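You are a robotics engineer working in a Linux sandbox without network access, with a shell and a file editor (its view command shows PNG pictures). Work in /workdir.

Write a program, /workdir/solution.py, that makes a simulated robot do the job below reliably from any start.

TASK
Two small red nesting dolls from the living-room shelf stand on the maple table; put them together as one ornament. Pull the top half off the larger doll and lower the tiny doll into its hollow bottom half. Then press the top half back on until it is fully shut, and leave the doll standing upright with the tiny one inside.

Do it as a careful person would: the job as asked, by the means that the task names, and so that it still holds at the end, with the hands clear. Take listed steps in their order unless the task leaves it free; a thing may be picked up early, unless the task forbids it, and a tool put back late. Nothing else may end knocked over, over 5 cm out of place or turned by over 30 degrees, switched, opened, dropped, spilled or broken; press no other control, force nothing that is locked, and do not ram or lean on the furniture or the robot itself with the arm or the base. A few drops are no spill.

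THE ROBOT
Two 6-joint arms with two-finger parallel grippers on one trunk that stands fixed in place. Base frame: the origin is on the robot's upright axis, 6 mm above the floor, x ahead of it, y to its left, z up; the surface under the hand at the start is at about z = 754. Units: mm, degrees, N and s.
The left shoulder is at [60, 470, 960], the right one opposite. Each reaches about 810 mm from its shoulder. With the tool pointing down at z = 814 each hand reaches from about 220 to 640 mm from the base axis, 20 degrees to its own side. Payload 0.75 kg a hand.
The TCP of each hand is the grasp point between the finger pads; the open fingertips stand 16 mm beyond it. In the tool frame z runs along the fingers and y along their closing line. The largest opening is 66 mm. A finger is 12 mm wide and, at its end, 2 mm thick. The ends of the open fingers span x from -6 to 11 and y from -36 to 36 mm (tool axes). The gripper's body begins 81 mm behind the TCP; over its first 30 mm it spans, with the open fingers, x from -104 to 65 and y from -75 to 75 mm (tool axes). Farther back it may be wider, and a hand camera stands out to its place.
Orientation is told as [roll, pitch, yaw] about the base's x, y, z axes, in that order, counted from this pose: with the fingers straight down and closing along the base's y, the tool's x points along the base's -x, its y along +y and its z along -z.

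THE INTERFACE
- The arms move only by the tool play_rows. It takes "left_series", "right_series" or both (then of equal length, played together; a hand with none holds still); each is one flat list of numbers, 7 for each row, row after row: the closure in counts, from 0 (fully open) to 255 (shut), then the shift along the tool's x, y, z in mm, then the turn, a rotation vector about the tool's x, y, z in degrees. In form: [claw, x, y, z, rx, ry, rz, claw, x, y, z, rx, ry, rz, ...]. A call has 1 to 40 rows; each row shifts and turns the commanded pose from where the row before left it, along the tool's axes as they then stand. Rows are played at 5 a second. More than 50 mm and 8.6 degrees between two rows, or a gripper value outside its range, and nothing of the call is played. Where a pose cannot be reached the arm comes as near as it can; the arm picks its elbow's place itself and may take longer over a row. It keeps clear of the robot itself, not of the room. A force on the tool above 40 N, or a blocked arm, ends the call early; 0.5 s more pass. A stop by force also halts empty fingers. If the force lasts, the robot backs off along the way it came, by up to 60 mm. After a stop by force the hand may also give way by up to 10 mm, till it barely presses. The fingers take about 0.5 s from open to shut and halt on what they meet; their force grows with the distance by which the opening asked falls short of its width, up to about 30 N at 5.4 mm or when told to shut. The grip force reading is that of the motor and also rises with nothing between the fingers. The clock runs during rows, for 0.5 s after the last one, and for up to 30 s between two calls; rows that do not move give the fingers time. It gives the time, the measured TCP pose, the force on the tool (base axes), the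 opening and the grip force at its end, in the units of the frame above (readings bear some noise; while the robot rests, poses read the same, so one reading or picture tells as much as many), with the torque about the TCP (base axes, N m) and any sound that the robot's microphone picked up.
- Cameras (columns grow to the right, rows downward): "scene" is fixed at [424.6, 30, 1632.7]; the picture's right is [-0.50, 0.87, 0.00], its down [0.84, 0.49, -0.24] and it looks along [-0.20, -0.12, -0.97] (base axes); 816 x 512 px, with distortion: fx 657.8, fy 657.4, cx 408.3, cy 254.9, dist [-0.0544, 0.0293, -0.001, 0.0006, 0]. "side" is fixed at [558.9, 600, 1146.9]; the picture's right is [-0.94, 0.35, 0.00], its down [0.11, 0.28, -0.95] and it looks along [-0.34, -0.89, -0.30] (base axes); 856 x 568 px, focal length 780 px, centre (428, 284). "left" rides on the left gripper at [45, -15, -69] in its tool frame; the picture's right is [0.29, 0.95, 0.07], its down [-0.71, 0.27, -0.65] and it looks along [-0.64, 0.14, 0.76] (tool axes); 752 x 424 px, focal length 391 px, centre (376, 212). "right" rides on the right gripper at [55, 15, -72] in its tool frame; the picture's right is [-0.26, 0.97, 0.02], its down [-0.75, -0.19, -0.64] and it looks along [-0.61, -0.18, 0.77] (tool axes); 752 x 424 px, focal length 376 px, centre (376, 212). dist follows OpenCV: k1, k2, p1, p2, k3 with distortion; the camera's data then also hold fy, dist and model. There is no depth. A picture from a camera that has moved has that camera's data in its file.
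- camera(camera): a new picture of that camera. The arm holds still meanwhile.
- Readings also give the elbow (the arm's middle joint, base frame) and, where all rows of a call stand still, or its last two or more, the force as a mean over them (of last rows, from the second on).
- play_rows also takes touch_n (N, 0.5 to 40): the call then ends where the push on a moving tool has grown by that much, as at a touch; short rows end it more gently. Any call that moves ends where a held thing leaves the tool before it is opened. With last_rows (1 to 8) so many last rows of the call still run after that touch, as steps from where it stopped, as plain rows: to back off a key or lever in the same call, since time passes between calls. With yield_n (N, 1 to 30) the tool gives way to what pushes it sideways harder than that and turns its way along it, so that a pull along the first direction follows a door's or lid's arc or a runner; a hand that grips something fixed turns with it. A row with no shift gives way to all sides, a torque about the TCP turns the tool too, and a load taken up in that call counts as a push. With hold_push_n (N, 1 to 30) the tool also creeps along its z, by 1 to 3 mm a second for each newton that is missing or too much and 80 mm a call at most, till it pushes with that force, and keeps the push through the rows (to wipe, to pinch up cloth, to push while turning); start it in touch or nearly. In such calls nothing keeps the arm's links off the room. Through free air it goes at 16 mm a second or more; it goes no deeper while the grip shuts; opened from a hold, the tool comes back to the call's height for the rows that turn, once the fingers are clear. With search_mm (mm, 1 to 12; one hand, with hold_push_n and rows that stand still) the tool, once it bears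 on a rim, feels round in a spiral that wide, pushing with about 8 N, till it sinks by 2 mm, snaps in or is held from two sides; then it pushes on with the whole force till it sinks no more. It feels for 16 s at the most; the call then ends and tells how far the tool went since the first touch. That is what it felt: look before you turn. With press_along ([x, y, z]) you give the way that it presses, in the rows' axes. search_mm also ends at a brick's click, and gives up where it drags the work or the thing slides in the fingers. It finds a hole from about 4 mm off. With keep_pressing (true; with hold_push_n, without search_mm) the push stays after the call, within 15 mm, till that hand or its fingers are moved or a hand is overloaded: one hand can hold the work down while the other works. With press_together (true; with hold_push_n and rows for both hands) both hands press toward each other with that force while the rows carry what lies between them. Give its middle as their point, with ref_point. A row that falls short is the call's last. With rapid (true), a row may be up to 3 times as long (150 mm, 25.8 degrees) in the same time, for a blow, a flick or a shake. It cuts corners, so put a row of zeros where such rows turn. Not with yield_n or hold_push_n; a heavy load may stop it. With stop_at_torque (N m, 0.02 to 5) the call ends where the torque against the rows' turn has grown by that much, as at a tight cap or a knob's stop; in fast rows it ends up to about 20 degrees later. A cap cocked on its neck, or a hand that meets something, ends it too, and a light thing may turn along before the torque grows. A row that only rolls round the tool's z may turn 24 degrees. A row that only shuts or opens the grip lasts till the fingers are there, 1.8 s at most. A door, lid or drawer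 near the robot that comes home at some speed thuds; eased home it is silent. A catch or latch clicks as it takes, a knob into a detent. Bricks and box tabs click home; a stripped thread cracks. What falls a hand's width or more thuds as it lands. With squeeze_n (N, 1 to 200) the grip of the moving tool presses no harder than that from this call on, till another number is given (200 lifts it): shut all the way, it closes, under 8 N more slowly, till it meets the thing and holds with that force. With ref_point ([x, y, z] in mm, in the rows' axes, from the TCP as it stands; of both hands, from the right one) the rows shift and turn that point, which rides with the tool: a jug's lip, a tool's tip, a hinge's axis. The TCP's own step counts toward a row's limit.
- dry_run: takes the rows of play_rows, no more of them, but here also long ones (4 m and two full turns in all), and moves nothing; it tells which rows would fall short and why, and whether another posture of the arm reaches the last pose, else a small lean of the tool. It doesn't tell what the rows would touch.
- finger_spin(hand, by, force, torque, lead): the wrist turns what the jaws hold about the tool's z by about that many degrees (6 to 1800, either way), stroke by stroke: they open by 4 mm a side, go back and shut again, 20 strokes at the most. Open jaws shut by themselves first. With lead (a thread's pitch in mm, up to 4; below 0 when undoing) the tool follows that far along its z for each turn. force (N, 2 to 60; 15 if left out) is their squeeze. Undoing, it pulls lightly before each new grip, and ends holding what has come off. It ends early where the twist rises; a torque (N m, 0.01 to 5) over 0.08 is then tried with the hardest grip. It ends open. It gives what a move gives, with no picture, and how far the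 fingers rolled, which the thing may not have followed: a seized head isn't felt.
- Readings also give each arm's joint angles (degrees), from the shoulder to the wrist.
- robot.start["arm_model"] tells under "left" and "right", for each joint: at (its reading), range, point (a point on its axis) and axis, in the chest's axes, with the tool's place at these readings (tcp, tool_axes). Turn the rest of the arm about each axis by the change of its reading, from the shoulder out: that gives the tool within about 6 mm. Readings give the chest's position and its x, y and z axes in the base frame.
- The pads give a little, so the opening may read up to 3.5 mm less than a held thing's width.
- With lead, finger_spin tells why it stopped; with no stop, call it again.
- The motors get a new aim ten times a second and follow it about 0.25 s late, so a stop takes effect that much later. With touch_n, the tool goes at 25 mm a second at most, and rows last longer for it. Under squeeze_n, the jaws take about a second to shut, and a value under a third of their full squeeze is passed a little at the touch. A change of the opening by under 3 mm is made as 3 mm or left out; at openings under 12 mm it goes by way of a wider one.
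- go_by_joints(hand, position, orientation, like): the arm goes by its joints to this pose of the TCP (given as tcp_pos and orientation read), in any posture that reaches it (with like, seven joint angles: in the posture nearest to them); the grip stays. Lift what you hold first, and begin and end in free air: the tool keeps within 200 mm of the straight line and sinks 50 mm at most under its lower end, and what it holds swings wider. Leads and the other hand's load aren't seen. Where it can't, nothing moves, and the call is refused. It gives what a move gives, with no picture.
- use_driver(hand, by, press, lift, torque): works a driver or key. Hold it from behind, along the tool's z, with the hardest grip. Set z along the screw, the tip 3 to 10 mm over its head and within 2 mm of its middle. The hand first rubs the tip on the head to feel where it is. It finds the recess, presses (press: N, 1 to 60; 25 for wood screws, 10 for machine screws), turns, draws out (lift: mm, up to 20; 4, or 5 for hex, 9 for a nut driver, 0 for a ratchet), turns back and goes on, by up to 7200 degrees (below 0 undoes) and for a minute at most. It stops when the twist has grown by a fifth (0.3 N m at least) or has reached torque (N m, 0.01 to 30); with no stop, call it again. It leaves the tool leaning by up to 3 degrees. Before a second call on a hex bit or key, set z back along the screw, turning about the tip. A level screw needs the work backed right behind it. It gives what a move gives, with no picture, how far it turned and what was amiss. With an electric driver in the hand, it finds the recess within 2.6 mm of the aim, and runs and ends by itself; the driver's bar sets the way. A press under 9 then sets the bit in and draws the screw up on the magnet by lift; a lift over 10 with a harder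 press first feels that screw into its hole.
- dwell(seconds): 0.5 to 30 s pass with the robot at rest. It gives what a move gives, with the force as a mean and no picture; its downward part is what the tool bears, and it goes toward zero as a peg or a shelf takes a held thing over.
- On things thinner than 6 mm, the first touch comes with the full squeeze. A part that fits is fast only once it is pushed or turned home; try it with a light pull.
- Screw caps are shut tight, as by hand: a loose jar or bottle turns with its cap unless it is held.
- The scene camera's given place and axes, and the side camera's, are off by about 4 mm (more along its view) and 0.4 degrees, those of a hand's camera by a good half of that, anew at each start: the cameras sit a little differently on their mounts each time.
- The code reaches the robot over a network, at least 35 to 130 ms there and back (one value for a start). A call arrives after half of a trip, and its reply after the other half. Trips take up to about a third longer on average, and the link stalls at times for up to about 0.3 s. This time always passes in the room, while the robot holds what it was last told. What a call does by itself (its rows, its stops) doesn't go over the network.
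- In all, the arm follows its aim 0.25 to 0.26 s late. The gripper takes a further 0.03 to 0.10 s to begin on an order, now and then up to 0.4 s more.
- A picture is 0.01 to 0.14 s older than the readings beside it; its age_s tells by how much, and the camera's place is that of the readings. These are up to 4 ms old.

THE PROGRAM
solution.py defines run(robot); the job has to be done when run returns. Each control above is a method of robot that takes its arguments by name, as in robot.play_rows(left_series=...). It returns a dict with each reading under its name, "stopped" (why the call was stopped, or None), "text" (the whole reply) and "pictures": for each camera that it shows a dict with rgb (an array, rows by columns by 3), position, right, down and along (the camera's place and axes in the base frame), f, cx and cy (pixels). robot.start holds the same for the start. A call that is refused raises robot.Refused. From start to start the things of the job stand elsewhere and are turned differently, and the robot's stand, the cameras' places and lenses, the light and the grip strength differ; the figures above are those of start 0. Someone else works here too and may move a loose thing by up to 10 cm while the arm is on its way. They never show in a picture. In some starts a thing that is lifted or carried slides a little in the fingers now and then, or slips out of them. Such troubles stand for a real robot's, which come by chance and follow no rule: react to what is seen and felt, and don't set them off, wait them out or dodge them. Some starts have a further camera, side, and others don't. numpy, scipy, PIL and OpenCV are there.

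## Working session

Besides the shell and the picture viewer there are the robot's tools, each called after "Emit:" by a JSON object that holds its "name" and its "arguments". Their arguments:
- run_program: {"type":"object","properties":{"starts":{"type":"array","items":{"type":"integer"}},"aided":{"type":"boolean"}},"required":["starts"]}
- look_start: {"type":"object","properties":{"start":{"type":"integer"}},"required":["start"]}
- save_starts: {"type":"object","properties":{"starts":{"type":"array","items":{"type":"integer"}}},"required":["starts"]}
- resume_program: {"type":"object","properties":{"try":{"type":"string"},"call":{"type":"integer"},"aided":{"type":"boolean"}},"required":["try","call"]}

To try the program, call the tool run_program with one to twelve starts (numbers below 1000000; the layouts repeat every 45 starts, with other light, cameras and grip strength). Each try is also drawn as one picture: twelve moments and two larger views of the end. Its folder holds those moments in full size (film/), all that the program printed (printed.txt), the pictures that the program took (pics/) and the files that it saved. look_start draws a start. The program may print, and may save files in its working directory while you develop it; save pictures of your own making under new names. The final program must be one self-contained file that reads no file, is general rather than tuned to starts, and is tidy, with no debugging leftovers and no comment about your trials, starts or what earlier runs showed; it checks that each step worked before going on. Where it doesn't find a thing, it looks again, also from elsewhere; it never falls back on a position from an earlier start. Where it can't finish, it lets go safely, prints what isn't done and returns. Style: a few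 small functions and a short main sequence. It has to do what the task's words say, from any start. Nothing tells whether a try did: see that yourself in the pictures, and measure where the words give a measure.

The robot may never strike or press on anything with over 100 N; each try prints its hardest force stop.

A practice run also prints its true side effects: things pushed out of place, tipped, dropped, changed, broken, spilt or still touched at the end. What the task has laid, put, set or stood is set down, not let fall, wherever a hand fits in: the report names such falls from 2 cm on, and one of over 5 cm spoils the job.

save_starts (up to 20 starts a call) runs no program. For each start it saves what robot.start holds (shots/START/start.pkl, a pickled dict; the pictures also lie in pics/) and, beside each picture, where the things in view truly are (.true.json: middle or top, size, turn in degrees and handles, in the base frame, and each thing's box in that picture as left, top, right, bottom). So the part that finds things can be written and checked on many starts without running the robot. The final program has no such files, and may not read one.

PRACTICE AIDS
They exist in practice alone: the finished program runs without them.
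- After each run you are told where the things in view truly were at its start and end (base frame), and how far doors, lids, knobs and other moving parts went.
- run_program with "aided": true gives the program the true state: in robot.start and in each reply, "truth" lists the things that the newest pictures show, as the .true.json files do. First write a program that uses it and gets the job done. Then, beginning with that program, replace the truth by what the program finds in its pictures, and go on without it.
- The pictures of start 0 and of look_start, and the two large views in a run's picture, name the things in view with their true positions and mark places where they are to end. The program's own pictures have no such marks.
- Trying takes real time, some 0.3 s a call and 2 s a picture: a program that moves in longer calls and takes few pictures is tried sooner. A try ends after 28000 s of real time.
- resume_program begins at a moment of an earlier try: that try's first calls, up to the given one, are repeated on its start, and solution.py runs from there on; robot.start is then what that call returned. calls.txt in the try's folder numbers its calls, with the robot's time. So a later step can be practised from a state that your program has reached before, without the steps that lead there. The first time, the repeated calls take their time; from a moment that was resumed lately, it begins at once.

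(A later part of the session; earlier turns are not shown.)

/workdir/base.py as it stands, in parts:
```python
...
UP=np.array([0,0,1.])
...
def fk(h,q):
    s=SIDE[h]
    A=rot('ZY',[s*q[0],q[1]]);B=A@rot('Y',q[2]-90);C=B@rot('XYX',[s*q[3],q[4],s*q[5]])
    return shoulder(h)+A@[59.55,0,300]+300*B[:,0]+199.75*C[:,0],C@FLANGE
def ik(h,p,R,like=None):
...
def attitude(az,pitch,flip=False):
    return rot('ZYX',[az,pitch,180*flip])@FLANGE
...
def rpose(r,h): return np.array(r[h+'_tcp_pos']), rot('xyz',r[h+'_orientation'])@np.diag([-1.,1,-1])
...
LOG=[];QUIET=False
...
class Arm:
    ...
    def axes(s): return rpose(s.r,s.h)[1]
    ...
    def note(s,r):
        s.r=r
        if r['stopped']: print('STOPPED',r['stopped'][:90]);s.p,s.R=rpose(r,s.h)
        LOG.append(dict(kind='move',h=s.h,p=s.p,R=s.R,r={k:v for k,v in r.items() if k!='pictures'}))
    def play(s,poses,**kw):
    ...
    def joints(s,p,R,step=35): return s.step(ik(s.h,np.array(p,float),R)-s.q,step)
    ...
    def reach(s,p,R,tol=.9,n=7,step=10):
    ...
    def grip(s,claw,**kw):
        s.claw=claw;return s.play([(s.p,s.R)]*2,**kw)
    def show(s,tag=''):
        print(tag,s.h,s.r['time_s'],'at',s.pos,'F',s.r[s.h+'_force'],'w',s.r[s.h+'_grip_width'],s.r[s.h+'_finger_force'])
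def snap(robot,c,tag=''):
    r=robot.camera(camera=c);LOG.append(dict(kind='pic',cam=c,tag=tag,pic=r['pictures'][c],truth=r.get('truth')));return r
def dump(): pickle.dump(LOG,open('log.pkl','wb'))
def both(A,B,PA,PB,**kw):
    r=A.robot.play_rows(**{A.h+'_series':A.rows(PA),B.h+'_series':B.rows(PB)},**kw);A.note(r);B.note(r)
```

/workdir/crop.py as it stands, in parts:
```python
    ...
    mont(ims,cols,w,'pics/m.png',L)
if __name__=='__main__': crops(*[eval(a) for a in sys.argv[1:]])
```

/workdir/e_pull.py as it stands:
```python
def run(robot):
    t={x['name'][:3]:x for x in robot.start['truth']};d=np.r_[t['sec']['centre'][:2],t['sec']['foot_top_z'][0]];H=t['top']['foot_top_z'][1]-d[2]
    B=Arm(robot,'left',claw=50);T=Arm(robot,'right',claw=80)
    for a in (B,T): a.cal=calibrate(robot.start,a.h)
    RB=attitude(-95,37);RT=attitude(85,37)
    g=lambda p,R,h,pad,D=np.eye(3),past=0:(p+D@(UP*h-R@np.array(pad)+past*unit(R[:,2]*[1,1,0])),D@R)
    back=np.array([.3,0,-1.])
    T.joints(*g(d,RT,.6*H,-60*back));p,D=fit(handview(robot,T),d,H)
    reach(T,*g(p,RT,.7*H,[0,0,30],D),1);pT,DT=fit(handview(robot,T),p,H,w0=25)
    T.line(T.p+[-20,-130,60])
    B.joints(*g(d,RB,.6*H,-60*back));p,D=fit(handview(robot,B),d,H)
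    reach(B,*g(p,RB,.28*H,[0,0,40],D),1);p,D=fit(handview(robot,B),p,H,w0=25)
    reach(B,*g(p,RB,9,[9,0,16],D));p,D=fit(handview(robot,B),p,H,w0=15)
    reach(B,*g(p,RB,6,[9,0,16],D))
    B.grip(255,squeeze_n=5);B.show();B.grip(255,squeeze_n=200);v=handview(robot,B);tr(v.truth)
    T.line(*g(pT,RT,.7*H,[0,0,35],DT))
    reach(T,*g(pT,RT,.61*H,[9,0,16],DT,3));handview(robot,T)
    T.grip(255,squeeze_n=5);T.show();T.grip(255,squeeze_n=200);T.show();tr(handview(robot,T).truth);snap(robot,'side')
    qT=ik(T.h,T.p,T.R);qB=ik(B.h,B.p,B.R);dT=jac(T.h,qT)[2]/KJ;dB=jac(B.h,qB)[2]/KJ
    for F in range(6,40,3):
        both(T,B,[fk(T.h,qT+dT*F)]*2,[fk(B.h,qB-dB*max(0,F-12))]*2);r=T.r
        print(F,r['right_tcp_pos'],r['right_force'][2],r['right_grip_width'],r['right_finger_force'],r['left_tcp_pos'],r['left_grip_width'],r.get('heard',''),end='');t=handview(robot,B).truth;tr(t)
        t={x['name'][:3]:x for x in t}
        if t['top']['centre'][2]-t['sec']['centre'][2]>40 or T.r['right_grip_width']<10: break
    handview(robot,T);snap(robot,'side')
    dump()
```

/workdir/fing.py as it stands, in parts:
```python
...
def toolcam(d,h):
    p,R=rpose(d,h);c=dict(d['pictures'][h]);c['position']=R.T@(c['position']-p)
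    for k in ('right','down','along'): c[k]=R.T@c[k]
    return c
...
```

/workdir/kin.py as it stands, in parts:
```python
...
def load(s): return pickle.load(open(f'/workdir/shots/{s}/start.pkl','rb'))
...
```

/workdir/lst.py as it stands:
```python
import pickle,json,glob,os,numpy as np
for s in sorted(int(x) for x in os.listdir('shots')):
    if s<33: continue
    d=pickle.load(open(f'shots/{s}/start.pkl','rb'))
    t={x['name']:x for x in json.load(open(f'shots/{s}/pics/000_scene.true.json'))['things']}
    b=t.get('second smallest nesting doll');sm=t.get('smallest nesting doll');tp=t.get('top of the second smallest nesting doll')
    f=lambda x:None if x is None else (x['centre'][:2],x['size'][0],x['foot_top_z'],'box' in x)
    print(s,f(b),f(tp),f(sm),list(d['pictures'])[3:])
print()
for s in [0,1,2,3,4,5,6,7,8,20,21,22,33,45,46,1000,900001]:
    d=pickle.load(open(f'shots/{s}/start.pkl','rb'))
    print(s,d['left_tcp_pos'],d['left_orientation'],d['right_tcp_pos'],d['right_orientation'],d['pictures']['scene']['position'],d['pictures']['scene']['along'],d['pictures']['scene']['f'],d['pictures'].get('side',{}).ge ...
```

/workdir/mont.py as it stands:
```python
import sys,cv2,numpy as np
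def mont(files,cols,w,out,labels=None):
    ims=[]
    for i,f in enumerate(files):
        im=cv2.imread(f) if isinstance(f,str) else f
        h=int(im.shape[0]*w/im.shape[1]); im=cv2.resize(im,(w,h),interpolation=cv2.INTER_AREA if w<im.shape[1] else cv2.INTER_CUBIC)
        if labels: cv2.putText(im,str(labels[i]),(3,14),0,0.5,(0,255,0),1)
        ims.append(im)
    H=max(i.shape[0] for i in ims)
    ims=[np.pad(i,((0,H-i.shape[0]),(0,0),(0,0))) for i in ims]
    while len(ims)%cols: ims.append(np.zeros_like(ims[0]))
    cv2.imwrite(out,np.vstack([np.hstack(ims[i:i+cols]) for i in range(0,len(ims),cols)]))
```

View /workdir/pics/m.png

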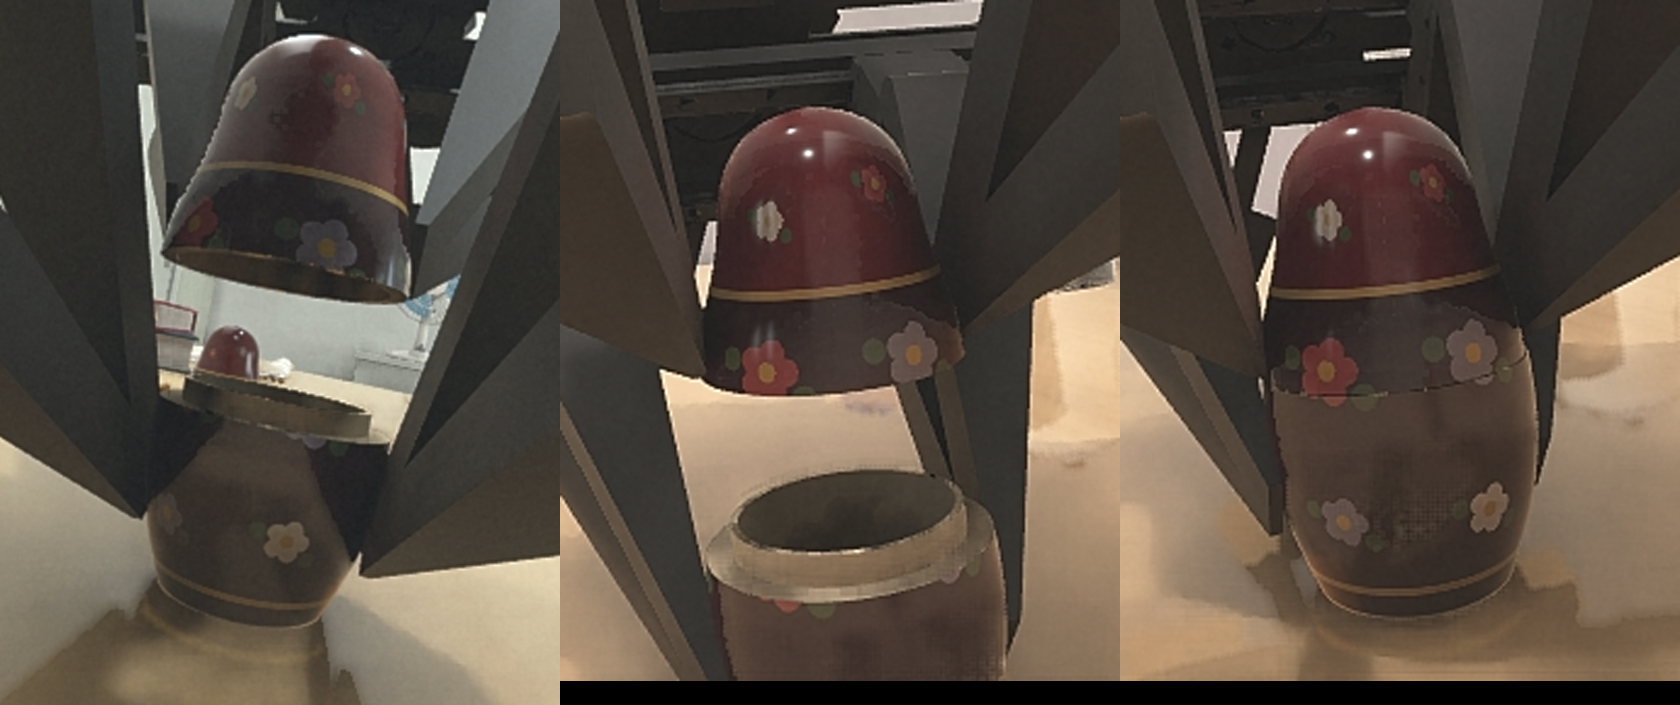

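```bash
cd /workdir && cp vis.py vis_old.py && cat > vis.py <<'EOF'
from collections import namedtuple
from functools import cached_property
from scipy.interpolate import PchipInterpolator
from scipy.ndimage import map_coordinates
def unit(v): return v/np.linalg.norm(v,axis=-1,keepdims=True)
PAD=300
class View:
    def __init__(s,pic,shift=0):
        s.pic=pic;s.rgb=pic['rgb'];s.eye=np.array(pic['position'])+shift;s.axes=np.array([pic['right'],pic['down'],pic['along']]);s.f=pic['f']
        s.col=cv2.GaussianBlur(s.rgb.astype(np.float32),(0,0),.8)
        s.light=np.maximum(s.col@np.float32([-.3,1.3,0]),-5);s.free=np.ones(s.light.shape,np.uint8)
    def project(s,P):
        c=s.pic;X=(np.atleast_2d(P)-s.eye)@s.axes.T
        x,y=X[:,0]/X[:,2],X[:,1]/X[:,2]
        if 'dist' in c:
            k1,k2,p1,p2,k3=c['dist'];r=x*x+y*y;g=1+r*(k1+r*(k2+r*k3))
            x,y=x*g+2*p1*x*y+p2*(r+2*x*x),y*g+p1*(r+2*y*y)+2*p2*x*y
        return np.c_[c['cx']+c['f']*x,c['cy']+c.get('fy',c['f'])*y]-.5
    def ray(s,u):
        c=s.pic;K=np.array([[c['f'],0,c['cx']],[0,c.get('fy',c['f']),c['cy']],[0,0,1.]])
        return np.r_[cv2.undistortPoints(np.float64([[u]])+.5,K,np.float64(c.get('dist',[0]*5)))[0,0],1]@s.axes
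    def at_height(s,u,z):
        d=s.ray(u);return s.eye+d*(z-s.eye[2])/d[2]
    def trace(s,P,N):
        u=s.project(P);return u,unit(s.project(P+.1*N)-u)
    @cached_property
    def slopes(s):
        gy,gx=np.gradient(cv2.GaussianBlur(np.log(s.light+25),(0,0),2));k=s.free/(np.hypot(gx,gy)+.03)
        return np.pad(gx*k,PAD),np.pad(gy*k,PAD)
    def slide(s,P,N,line,w):
        u,n=s.trace(P,N);gx,gy=s.slopes
        u,n=np.r_[u-2*n*line[:,None],(u+2*n)[line]],np.r_[n,-n[line]]
        ok=((u>w+1-PAD)&(u<np.array(s.light.shape[::-1])+PAD-w-2)).all(1)
        S=np.zeros((2*w+1,2*w+1),np.float32)
        for (x,y),(a,b) in zip(u[ok].round().astype(int)+PAD,n[ok].tolist()): S+=a*gx[y-w:y+w+1,x-w:x+w+1]+b*gy[y-w:y+w+1,x-w:x+w+1]
        iy,ix=np.unravel_index(S.argmax(),S.shape)
        return np.array([ix-w,iy-w])@s.axes[:2]*((P.mean(0)-s.eye)@s.axes[2])/s.f
    def edges(s,P,N,line,w):
        u,n=s.trace(P,N)
        t=np.arange(-w-3,w+3.01,.25);X=u[:,None]+t[:,None]*n[:,None];X=[X[...,1],X[...,0]]
        I=map_coordinates(s.light,X,order=1,mode='nearest');F=map_coordinates(s.free,X,order=0)[:,12:-12]
        g=np.where(line[:,None],I[:,12:-12]-np.maximum(I[:,24:],I[:,:-24]),I[:,16:-8]-I[:,8:-16])*F
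        J=np.stack([((s.project(P+d*.1)-u)*n).sum(1)*10 for d in np.eye(3)],1);seen=F[:,F.shape[1]//2]>0
        return np.where(seen&(g.max(1)>6),t[12:-12][g.argmax(1)],1e3),J,seen
def robust(J,e,w,L,x0=0):
    x=np.zeros(len(L))
    for k in (w/2,w/3,w/4):
        W=1/(1+((e-J@x)/k)**2)*(e<99);x=np.linalg.solve(J.T@(W[:,None]*J)+np.diag(L),J.T@(W*e)+np.multiply(L,x0))
    return x
FINGER=np.array([[-13.6,36.8,-20.3],[-.55,33.2,16],[9.05,33.2,16],[9.05,35.8,16],[16.5,51.4,-20.3]])
def calibrate(r,h):
    p,R=rpose(r,h);v=View(r['pictures'][h]);P=[];N=[]
    for sg in (-1,1):
        F=(FINGER*[1,sg,1])@R.T+p
        for a in (0,1,3):
            q=F[a]+np.linspace(.15,.85,10)[:,None]*(F[a+1]-F[a]);P.append(q);N.append(sg*unit(np.cross(F[a+1]-F[a],q-v.eye)))
    P=np.vstack(P);N=np.vstack(N);line=np.zeros(len(P),bool);t=v.slide(P,N,line,35)
    for w in (16,12,8,5,3):
        e,J,_=v.edges(P+t,N,line,w);t=t+robust(J,e,w,[.05]*3)
    return -R.T@t
def handview(robot,a,tag=''):
    r=snap(robot,a.h,tag);p,R=rpose(a.r,a.h);v=View(r['pictures'][a.h],R@a.cal);w=a.r[a.h+'_grip_width'];LOG[-1].update(p=p,R=R,cal=a.cal,w=w)
    maskf(v,p,R,w);v.truth=r.get('truth');v.log=LOG[-1];return v
def maskf(v,p,R,w):
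    for sg in (-1,1):
        F=FINGER-[0,33-w/2,0];F[0]+=(F[0]-F[1]);F[4]+=.7*(F[4]-F[3]);u=v.project((F*[1,sg,1])@R.T+p).round().astype(np.int32)
        cv2.fillPoly(v.free,[u],0);cv2.polylines(v.free,[u],True,0,11)
PZ=[0,.05,.1,.15,.2,.25,.3,.35,.4,.45,.5,.55,.6,.65,.7,.75,.8,.85,.9,.95,.98,.995,1]
PR=[.21,.2264,.2415,.2562,.2698,.2796,.2848,.287,.2862,.2826,.2768,.269,.257,.2418,.229,.2199,.2121,.2008,.1797,.1356,.0863,.043,0]
ARC=np.r_[0,np.cumsum(np.hypot(np.diff(PZ),np.diff(PR)))];CURVE=PchipInterpolator(ARC,np.c_[PR,PZ])
SEAM=.451
Part=namedtuple('Part','name scale low high')
DOLL,TOP,CUP,TINY=Part('doll',1,0,1),Part('top',1,SEAM,1),Part('cup',1,0,SEAM),Part('tiny',.654,0,1)
Fit=namedtuple('Fit','score p R')
def features(eye,part,H,p,R):
    H=H*part.scale;C=R.T@(eye-p)/H+part.low*UP
    t=np.linspace(*np.interp([part.low+.02,part.high-.002],PZ,ARC),int(60*(part.high-part.low)))
    (r,z),(dr,dz)=CURVE(t).T,unit(CURVE(t,1)).T
    cs=(r*dz-(z-C[2])*dr)/(dz*np.hypot(*C[:2]));ok=np.abs(cs)<1
    d=np.arccos(cs[ok]);a=np.arctan2(C[1],C[0])+np.r_[d,-d];r,z,dr,dz=[np.tile(x[ok],2) for x in (r,z,dr,dz)]
    P=[np.c_[r*np.cos(a),r*np.sin(a),z]];N=[np.c_[dz*np.cos(a),dz*np.sin(a),-dr]];line=[np.zeros(len(a),bool)]
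    a=np.arange(0,6.28,.09);out=np.c_[np.cos(a),np.sin(a),0*a]
    for z,way in ((part.low,-1),(.064,0),(.633,0),(part.high,1)):
        if part.low<=z<=min(part.high,.9):
            t=np.interp(z,PZ,ARC);Q=CURVE(t)[0]*out+z*UP;dr,dz=unit(CURVE(t,1));ok=((dz*out-dr*UP)*unit(C-Q)).sum(1)>.1
            P.append(Q[ok]);N.append((way or 1)*unit(np.cross(np.cross(UP,out),Q-C))[ok]);line.append(np.full(ok.sum(),way==0))
    return (np.vstack(P)-part.low*UP)*H@R.T+p,np.vstack(N)@R.T,np.concatenate(line)
def refine(v,part,H,p,R0,windows=(9,6,4,3,2,3),stiff=3000):
    R=R0
    for w in windows:
        P,N,line=features(v.eye,part,H,p,R);e,J,seen=v.edges(P,N,line,w)
        x=robust(np.c_[J,np.cross(P-p,J)],e,w,[1e-3]*3+[stiff]*3,np.r_[0,0,0,Rot.from_matrix(R0@R.T).as_rotvec()])
        p=p+x[:3];R=Rot.from_rotvec(x[3:]).as_matrix()@R
    return Fit((abs(e)<1.1).sum()/max(seen.sum(),.6*len(e)),p,R)
def fit(v,part,H,p,R=np.eye(3),w=100,ks=(.8,.87,.94,1,1.07,1.15,1.24)):
    best=[]
    for k in ks:
        mid=R[:,2]*H*part.scale*(part.high-part.low)/2
        q=v.eye+(p+mid-v.eye)*k-mid
        for ww in (w,8): q=q+v.slide(*features(v.eye,part,H,q,R),ww)
        best.append(refine(v,part,H,q,R))
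    f=max(best,key=lambda b:b.score)
    if hasattr(v,'log'): v.log.setdefault('fits',[]).append((tuple(part),H,p,R,tuple(f)))
    if not QUIET: print('fit',part.name,f.p.round(1),Rot.from_matrix(f.R).as_rotvec(degrees=True)[:2].round(1),round(f.score,2))
    return f
def tr(t,tag=''):
    print(tag,[(x['name'][:3],[int(c) for c in x['centre']],x['tilt'],int(x['yaw'])) for x in t if 'second' in x['name'] or tag=='tiny' and 'doll' in x['name']])
def jac(h,q):
    p,R=fk(h,q);return np.array([(fk(h,q+d)[0]-p)/1000/np.radians(.01) for d in np.eye(6)*.01]).T
KJ=np.array([3.8,2.5,5,.5,4,1])
def g(p,R,h,pad,D=np.eye(3),past=0): return (p+D@(UP*h-R@np.array(pad,float)+past*unit(R[:,2]*[1,1,0])),D@R)
def true_start(robot):
    t={x['name'][:3]:x for x in robot.start['truth']};d=np.r_[t['sec']['centre'][:2],t['sec']['foot_top_z'][0]];H=t['top']['foot_top_z'][1]-d[2]
    return d,np.r_[t['sma']['centre'][:2],d[2]],H
EOF
cat > ov.py <<'EOF'
exec(open('base.py').read());exec(open('vis.py').read())
from mont import mont
import glob,sys
def draw(v,fits,half=None):
    im=cv2.resize(v.rgb[...,::-1].copy(),None,fx=2,fy=2,interpolation=cv2.INTER_CUBIC);U=[]
    for part,H,f in fits:
        P,N,line=features(v.eye,Part(*part),H,f[1],f[2]);e,J,seen=v.edges(P,N,line,3);U.append(v.project(P))
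        for u,x,s in zip(U[-1],e,seen): cv2.circle(im,tuple(map(int,np.clip(np.round(u*2+.5),-9999,9999))),1,(255,0,0) if not s else (0,255,0) if abs(x)<1.1 else (0,0,255),-1)
    if U: U=np.vstack(U)*2;c=(U.min(0)+U.max(0))/2;r=half or int(np.clip(np.ptp(U,axis=0).max()*.7,80,420))
    else: c=np.array([752,340]);r=400
    return cv2.getRectSubPix(im,(2*r,2*r),tuple(map(float,c)))[::-1,::-1].copy()
def hv(m):
    if 'cal' not in m: return View(m['pic'])
    v=View(m['pic'],m['R']@m['cal']);maskf(v,m['p'],m['R'],m['w']);return v
def pics(run): return [m for m in pickle.load(open(sorted(glob.glob('runs/%s*/log.pkl'%run))[-1],'rb')) if m['kind']=='pic']
if __name__=='__main__':
    ims=[];L=[]
    for spec in sys.argv[1:]:
        run,_,sel=spec.partition('@');M=list(enumerate(pics(run)))
        if sel: M=[M[i] for i in np.arange(len(M))[eval('np.r_[%s]'%sel)]]
        for i,m in M:
            F=m.get('fits',[]);ims.append(draw(hv(m),[(f[0],f[1],f[4]) for f in F]) if 'cal' in m else m['pic']['rgb'][...,::-1].copy());L.append('%s %d %s %s'%(run[-3:],i,m['cam'],' '.join('%.2f'%f[4][0] for f in F)))
    c=min(len(ims),4 if len(ims)<=8 else 6);mont(ims,c,min(500,1560//c),'pics/m.png',L)
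EOF
cat > an.py <<'EOF'
from ov import *
import ov,time
ims=[];L=[]
for run,H in (('010_start4',53),('010_start6',58),('016',58)):
    for m in pics(run):
        if 'cal' not in m: continue
        t={x['name'][:3]:x for x in m['truth']}
        if 'sec' not in t or t['sec']['tilt']>30: continue
        v=hv(m);p=np.r_[t['sec']['centre'][:2],t['sec']['foot_top_z'][0]];t0=time.time()
        if t['top']['centre'][2]-t['sec']['centre'][2]<30: F=[(DOLL,H,fit(v,DOLL,H,p))]
        else: F=[(CUP,H,fit(v,CUP,H,p)),(TOP,H,fit(v,TOP,H,np.r_[t['top']['centre'][:2],t['top']['foot_top_z'][0]]))]
        ims.append(draw(v,F));L.append(' '.join('%.2f'%f[2].score for f in F))
print(time.time()-t0)
mont(ims,7,230,'pics/m.png',L)
EOF
python an.py
```

```text
fit doll [438.4   8.7 750.8] [0.  0.7] 0.91
fit doll [438.5   8.7 750.8] [-0.4  0.5] 0.91
fit doll [450.1   9.5 760.7] [-2.3 -1.2] 0.83
fit doll [449.5  10.5 759.5] [-2.  -1.2] 0.82
fit doll [450.2  11.4 758.1] [-1.8 -1.3] 0.8
fit doll [451.5  11.1 758.4] [-2.1 -1.1] 0.75
fit doll [439.7   9.3 750.8] [-0.4  0.5] 0.7
fit doll [438.4   8.8 750.9] [-0.8  0.1] 0.68
fit doll [449.9  11.  758.4] [-1.2 -1.7] 0.53
fit cup [451.2  10.6 757.9] [-1.7 -1.1] 0.56
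fit top [450.6  14.8 788.2] [ 0.2 -0.6] 0.73
fit cup [451.2  10.5 758. ] [-2.  -1.2] 0.6
fit top [452.5  17.2 800. ] [ 0.3 -0.8] 0.62
fit cup [438.9   3.9 753.6] [-0.1 -0.8] 0.47
fit top [441.8  16.  791.7] [0.9 1.7] 0.8
fit doll [475.3  68.9 742.4] [-1.  -3.7] 0.9
fit doll [475.   68.8 743.5] [-1.4 -3.9] 0.82
fit doll [483.3  74.3 753.4] [-0.5  2.7] 0.84
fit doll [482.9  74.7 753.6] [-0.1  2.5] 0.82
fit doll [480.3  75.7 753.4] [0.7 2.6] 0.74
fit doll [477.6  75.6 753.8] [1.4 6. ] 0.61
fit doll [471.8  69.1 744.7] [-1.2 -0.5] 0.48
fit doll [471.8  69.2 744.6] [-1.1 -0.5] 0.53
fit doll [478.5  73.2 756. ] [8.2 3.9] 0.63
fit doll [479.1  73.2 756.1] [8.4 3.3] 0.62
fit doll [507.5   6.5 733.4] [0.3 0.7] 0.21
fit doll [488.7  51.2 745.7] [-1.8 -3.1] 0.69
fit doll [480.1  77.7 753.3] [-3.6  1. ] 0.86
fit doll [471.9  61.5 749.3] [-4.   0.2] 0.79
0.12296938896179199
```

View /workdir/pics/m.png

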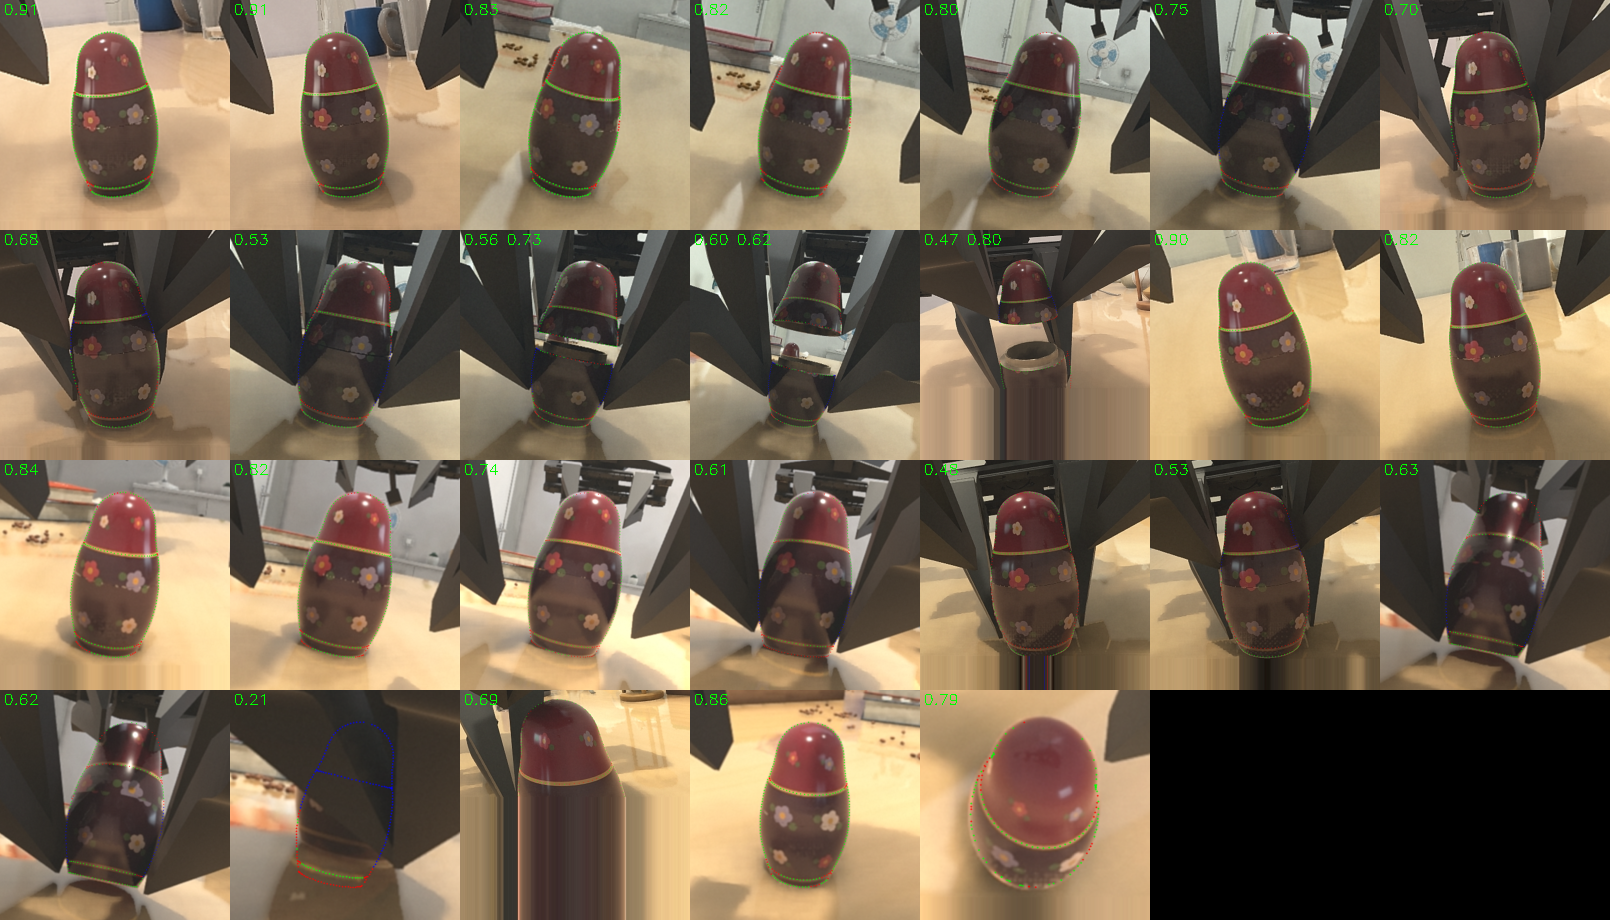

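```bash
cd /workdir && python lst.py 2>/dev/null | head -50; cat > e.py <<'EOF'
def look(robot,a,part,H,p,D=np.eye(3),w=100):
    f=fit(handview(robot,a),part,H,p,D,w)
    if f.score<.42: dump();raise Exception('bad fit')
    return f.p,f.R
def close_in(robot,a,part,H,p,R,h,past):
    pad=[9,0,16];tall=H*part.scale*(part.high-part.low)
    a.joints(*g(p,R,.6*tall,[-18,0,60]));p,D=look(robot,a,part,H,p)
    a.reach(*g(p,R,h+3,[4,0,36],D),2);p,D=look(robot,a,part,H,p,D,40)
    a.reach(*g(p,R,h+2,pad,D,past),2);p,D=look(robot,a,part,H,p,D,25)
    print(a.reach(*g(p,R,h,pad,D,past)))
    return p,D
def run(robot):
    global QUIET;QUIET=True
    d,_,H=true_start(robot);print(H)
    B=Arm(robot,'left',claw=60);T=Arm(robot,'right',claw=80)
    for a in (B,T): a.cal=calibrate(robot.start,a.h)
    RB=attitude(-95,37);RT=attitude(85,37)
    pB,DB=close_in(robot,B,DOLL,H,d,RB,5.5,-.5)
    B.grip(255,squeeze_n=6);B.show();B.grip(255,squeeze_n=200);v=handview(robot,B);tr(v.truth)
    pT,DT=close_in(robot,T,DOLL,H,d,RT,SEAM*H+3,1)
    T.grip(255,squeeze_n=6);T.show();T.grip(255,squeeze_n=200);T.show();tr(handview(robot,T).truth)
    qT=ik(T.h,T.p,T.R);qB=ik(B.h,B.p,B.R);dT=jac(T.h,qT)[2]/KJ;dB=jac(B.h,qB)[2]/KJ;t0=T.pos;b0=B.pos
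    for F in range(6,40,3):
        both(T,B,[fk(T.h,qT+dT*F)]*2,[fk(B.h,qB-dB*max(0,F-12))]*2);r=T.r
        print(F,T.pos-t0,r['right_force'][2],r['right_grip_width'],r['right_finger_force'],B.pos-b0,r['left_grip_width'],r.get('heard',''),end='');t=handview(robot,B).truth;tr(t)
        t={x['name'][:3]:x for x in t}
        if t['top']['centre'][2]-t['sec']['centre'][2]>36 or T.r['right_grip_width']<20: break
    handview(robot,T)
    dump()
EOF
cat base.py vis.py e.py > solution.py
```

```text
33 ([573.0, -672.0], 34.0, [763.0, 793.0], True) None ([570.0, -616.0], 23.0, [763.0, 802.0], True) ['side']
34 ([439.0, 12.0], 30.0, [756.0, 783.0], True) ([439.0, 12.0], 30.0, [780.0, 809.0], True) ([432.0, -65.0], 20.0, [756.0, 791.0], True) ['side']
35 ([431.0, 22.0], 30.0, [754.0, 781.0], True) ([431.0, 22.0], 30.0, [778.0, 807.0], True) ([566.0, -51.0], 20.0, [754.0, 789.0], True) ['side']
36 ([447.0, 138.0], 31.0, [755.0, 782.0], True) ([447.0, 138.0], 31.0, [780.0, 809.0], True) ([528.0, 13.0], 21.0, [755.0, 791.0], True) ['side']
37 ([484.0, 90.0], 33.0, [754.0, 783.0], True) ([484.0, 90.0], 33.0, [780.0, 812.0], True) ([487.0, -65.0], 22.0, [754.0, 792.0], True) ['side']
38 ([519.0, 63.0], 33.0, [765.0, 794.0], True) ([519.0, 63.0], 33.0, [791.0, 822.0], True) ([397.0, -38.0], 22.0, [765.0, 802.0], True) ['side']
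39 ([423.0, 1.0], 32.0, [761.0, 790.0], True) ([423.0, 1.0], 32.0, [787.0, 818.0], True) ([380.0, 9.0], 21.0, [761.0, 798.0], True) ['side']
40 ([443.0, 40.0], 31.0, [753.0, 780.0], True) ([443.0, 40.0], 31.0, [777.0, 807.0], True) ([323.0, -89.0], 21.0, [753.0, 788.0], True) ['side']
41 ([500.0, -28.0], 31.0, [763.0, 790.0], True) ([500.0, -28.0], 31.0, [787.0, 817.0], True) ([504.0, -209.0], 21.0, [763.0, 798.0], True) ['side']
42 ([473.0, 44.0], 31.0, [763.0, 790.0], True) ([473.0, 44.0], 30.0, [787.0, 816.0], True) ([341.0, 25.0], 20.0, [763.0, 798.0], True) ['side']
43 ([445.0, 18.0], 29.0, [756.0, 782.0], True) ([445.0, 18.0], 29.0, [779.0, 808.0], True) ([485.0, -66.0], 20.0, [756.0, 790.0], True) ['side']
44 ([476.0, 67.0], 30.0, [752.0, 779.0], True) ([476.0, 67.0], 30.0, [776.0, 805.0], True) ([497.0, -44.0], 20.0, [752.0, 787.0], True) ['side']
45 ([480.0, -5.0], 34.0, [754.0, 784.0], True) ([480.0, -5.0], 34.0, [781.0, 813.0], True) ([337.0, -116.0], 23.0, [754.0, 793.0], True) ['side']
46 ([508.0, -58.0], 29.0, [761.0, 786.0], True) ([508.0, -58.0], 29.0, [784.0, 812.0], True) ([468.0, -21.0], 19.0, [761.0, 794.0], True) ['side']
47 ([408.0, 71.0], 33.0, [758.0, 787.0], True) ([408.0, 71.0], 33.0, [784.0, 816.0], True) ([292.0, -84.0], 22.0, [758.0, 796.0], True) ['side']
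48 ([439.0, 79.0], 31.0, [751.0, 779.0], True) ([439.0, 79.0], 31.0, [776.0, 806.0], True) ([330.0, 89.0], 21.0, [751.0, 787.0], True) ['side']
49 ([442.0, 8.0], 31.0, [752.0, 779.0], True) ([442.0, 8.0], 30.0, [776.0, 805.0], True) ([458.0, -85.0], 20.0, [752.0, 787.0], True) ['side']
100 ([417.0, 65.0], 32.0, [751.0, 779.0], True) ([417.0, 65.0], 32.0, [776.0, 807.0], True) ([364.0, -16.0], 21.0, [751.0, 787.0], True) ['side']
101 ([469.0, 17.0], 33.0, [766.0, 794.0], True) ([469.0, 17.0], 32.0, [791.0, 822.0], True) ([609.0, -87.0], 22.0, [766.0, 803.0], True) ['side']
1000 ([417.0, 65.0], 32.0, [751.0, 779.0], True) ([417.0, 65.0], 32.0, [776.0, 807.0], True) ([364.0, -16.0], 21.0, [751.0, 787.0], True) ['side']
1001 ([469.0, 17.0], 33.0, [766.0, 794.0], False) ([469.0, 17.0], 32.0, [791.0, 822.0], True) ([609.0, -86.0], 22.0, [766.0, 803.0], True) ['side']
5000 ([446.0, 92.0], 34.0, [765.0, 795.0], True) ([446.0, 92.0], 34.0, [792.0, 824.0], True) ([366.0, 51.0], 22.0, [765.0, 804.0], True) ['side']
5001 ([473.0, 72.0], 33.0, [751.0, 780.0], True) ([473.0, 72.0], 33.0, [777.0, 809.0], True) ([381.0, 7.0], 22.0, [751.0, 789.0], True) ['side']
70001 ([441.0, 51.0], 30.0, [768.0, 794.0], True) ([441.0, 51.0], 29.0, [791.0, 819.0], True) ([361.0, -56.0], 20.0, [768.0, 802.0], True) ['side']
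70002 ([511.0, 57.0], 31.0, [769.0, 796.0], True) ([511.0, 57.0], 30.0, [793.0, 822.0], True) ([501.0, -23.0], 20.0, [769.0, 804.0], True) ['side']
900001 ([508.0, -58.0], 29.0, [761.0, 786.0], True) ([508.0, -58.0], 29.0, [784.0, 812.0], True) ([468.0, -21.0], 19.0, [761.0, 794.0], True) ['side']
900002 ([408.0, 71.0], 33.0, [758.0, 787.0], True) ([408.0, 71.0], 33.0, [784.0, 816.0], True) ([292.0, -84.0], 22.0, [758.0, 796.0], True) ['side']

0 [344.1, 83.6, 1028.2] [0.5, 0.5, -0.2] [265.7, -116.5, 1077.8] [-0.5, 0.3, 0.0] [ 424.6   30.  1632.7] [-0.205  -0.1181 -0.9716] 657.8 [ 558.9  600.  1146.9]
1 [275.0, 93.3, 1063.9] [0.8, 0.4, 0.0] [387.7, -242.7, 992.7] [-0.5, 0.4, 0.0] [ 122.1   10.2 1571.2] [ 0.4077 -0.1304 -0.9038] 709.7 [ 905.5  235.1 1213.8]
2 [309.5, 172.9, 1078.8] [0.5, 0.5, -0.1] [343.2, -87.0, 1009.2] [-0.7, 0.4, 0.0] [  93.9 -145.8 1608.7] [ 0.2387  0.2093 -0.9483] 583.9 [ 719.   947.1 1158. ]
3 [322.7, 266.8, 1088.0] [0.5, 0.5, 0.0] [346.5, -73.5, 1034.7] [-0.6, 0.4, 0.0] [-101.1  -29.3 1911. ] [ 0.3835  0.1117 -0.9167] 716.8 [ 886.1  364.5 1109.6]
4 [319.0, 154.5, 1051.5] [0.6, 0.5, -0.1] [326.6, -136.6, 1015.0] [-0.6, 0.5, 0.1] [ 276.9  -84.9 1606.6] [ 0.0965  0.1028 -0.99  ] 724.0 [ 889.6  313.9 1174.8]
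5 [366.4, 201.8, 1022.7] [0.6, 0.5, 0.0] [345.9, -73.2, 979.1] [-0.8, 0.5, 0.1] [-113.9  -31.6 1901.1] [ 0.4301  0.0853 -0.8988] 668.6 [ 116.1 -596.2 1068.4]
6 [313.1, 166.2, 1047.6] [0.6, 0.4, 0.0] [329.8, -129.3, 1030.6] [-0.6, 0.4, 0.1] [ 171.1 -116.3 1601.3] [ 0.2655  0.1969 -0.9438] 675.8 [ 916.7  224.2 1200.5]
7 [316.5, 158.2, 1048.6] [0.5, 0.6, 0.0] [278.7, -79.8, 1054.5] [-0.7, 0.2, 0.0] [ 246.   -32.6 1622.2] [ 0.1798  0.1329 -0.9747] 675.2 [ 642.1 -562.2 1126.4]
8 [345.9, 76.4, 1017.6] [0.7, 0.5, 0.0] [352.4, -225.5, 1032.4] [-0.4, 0.4, -0.1] [   8.9   45.1 1590.2] [ 0.4101 -0.1349 -0.902 ] 662.1 [ 647.   485.  1144.7]
20 [389.6, 233.7, 1045.9] [0.4, 0.5, 0.0] [279.5, -75.2, 1080.4] [-0.7, 0.5, 0.2] [ 517.3  120.8 1578.2] [-0.3423 -0.1767 -0.9228] 675.2 [ 595.5  670.9 1077.7]
21 [289.1, -21.9, 974.2] [1.0, 0.3, 0.0] [378.2, -428.0, 1038.7] [-0.2, 0.7, 0.1] [ 416.4 -507.6 1825.9] [ 0.0121 -0.1931 -0.9811] 695.7 [1130.9 -755.7 1248.7]
22 [363.9, 207.1, 1020.7] [0.6, 0.6, 0.0] [337.0, -106.6, 1000.7] [-0.6, 0.4, 0.1] [ 158.3  -66.3 1618.7] [ 0.1693  0.1822 -0.9686] 688.8 [-194.8  555.  1083.8]
33 [286.9, -33.4, 975.1] [1.0, 0.5, -0.2] [173.9, -810.4, 1029.5] [0.8, 0.3, 0.0] [ 594.7 -278.1 1795.6] [-0.1857 -0.4283 -0.8844] 675.2 [ 981.5   32.1 1309.3]
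45 [329.4, 130.1, 1017.8] [0.6, 0.5, -0.1] [314.1, -164.3, 1053.7] [-0.5, 0.4, 0.0] [ 113.6    4.4 1622.4] [ 0.2935 -0.0421 -0.955 ] 629.6 [ 545.3  631.2 1046.4]
46 [278.0, 84.3, 1089.0] [0.8, 0.4, 0.0] [297.4, -193.6, 1097.5] [-0.5, 0.3, 0.0] [ 577.3  -21.3 1586.4] [-0.3174 -0.0266 -0.9479] 682.0 [ 503.2  560.8 1167. ]
1000 [374.6, 185.3, 1017.5] [0.5, 0.6, 0.0] [334.3, -115.1, 998.8] [-0.5, 0.5, 0.1] [ 121.7  -46.9 1586.2] [ 0.2731  0.0864 -0.9581] 663.2 [ 898.4  207.1 1135. ]
900001 [283.2, 64.7, 1049.5] [0.8, 0.4, 0.0] [323.4, -145.8, 1031.6] [-0.4, 0.3, 0.1] [ 713.5 -223.8 1891.6] [-0.3297  0.1872 -0.9253] 702.7 [1005.8  738.4 1095.6]
```

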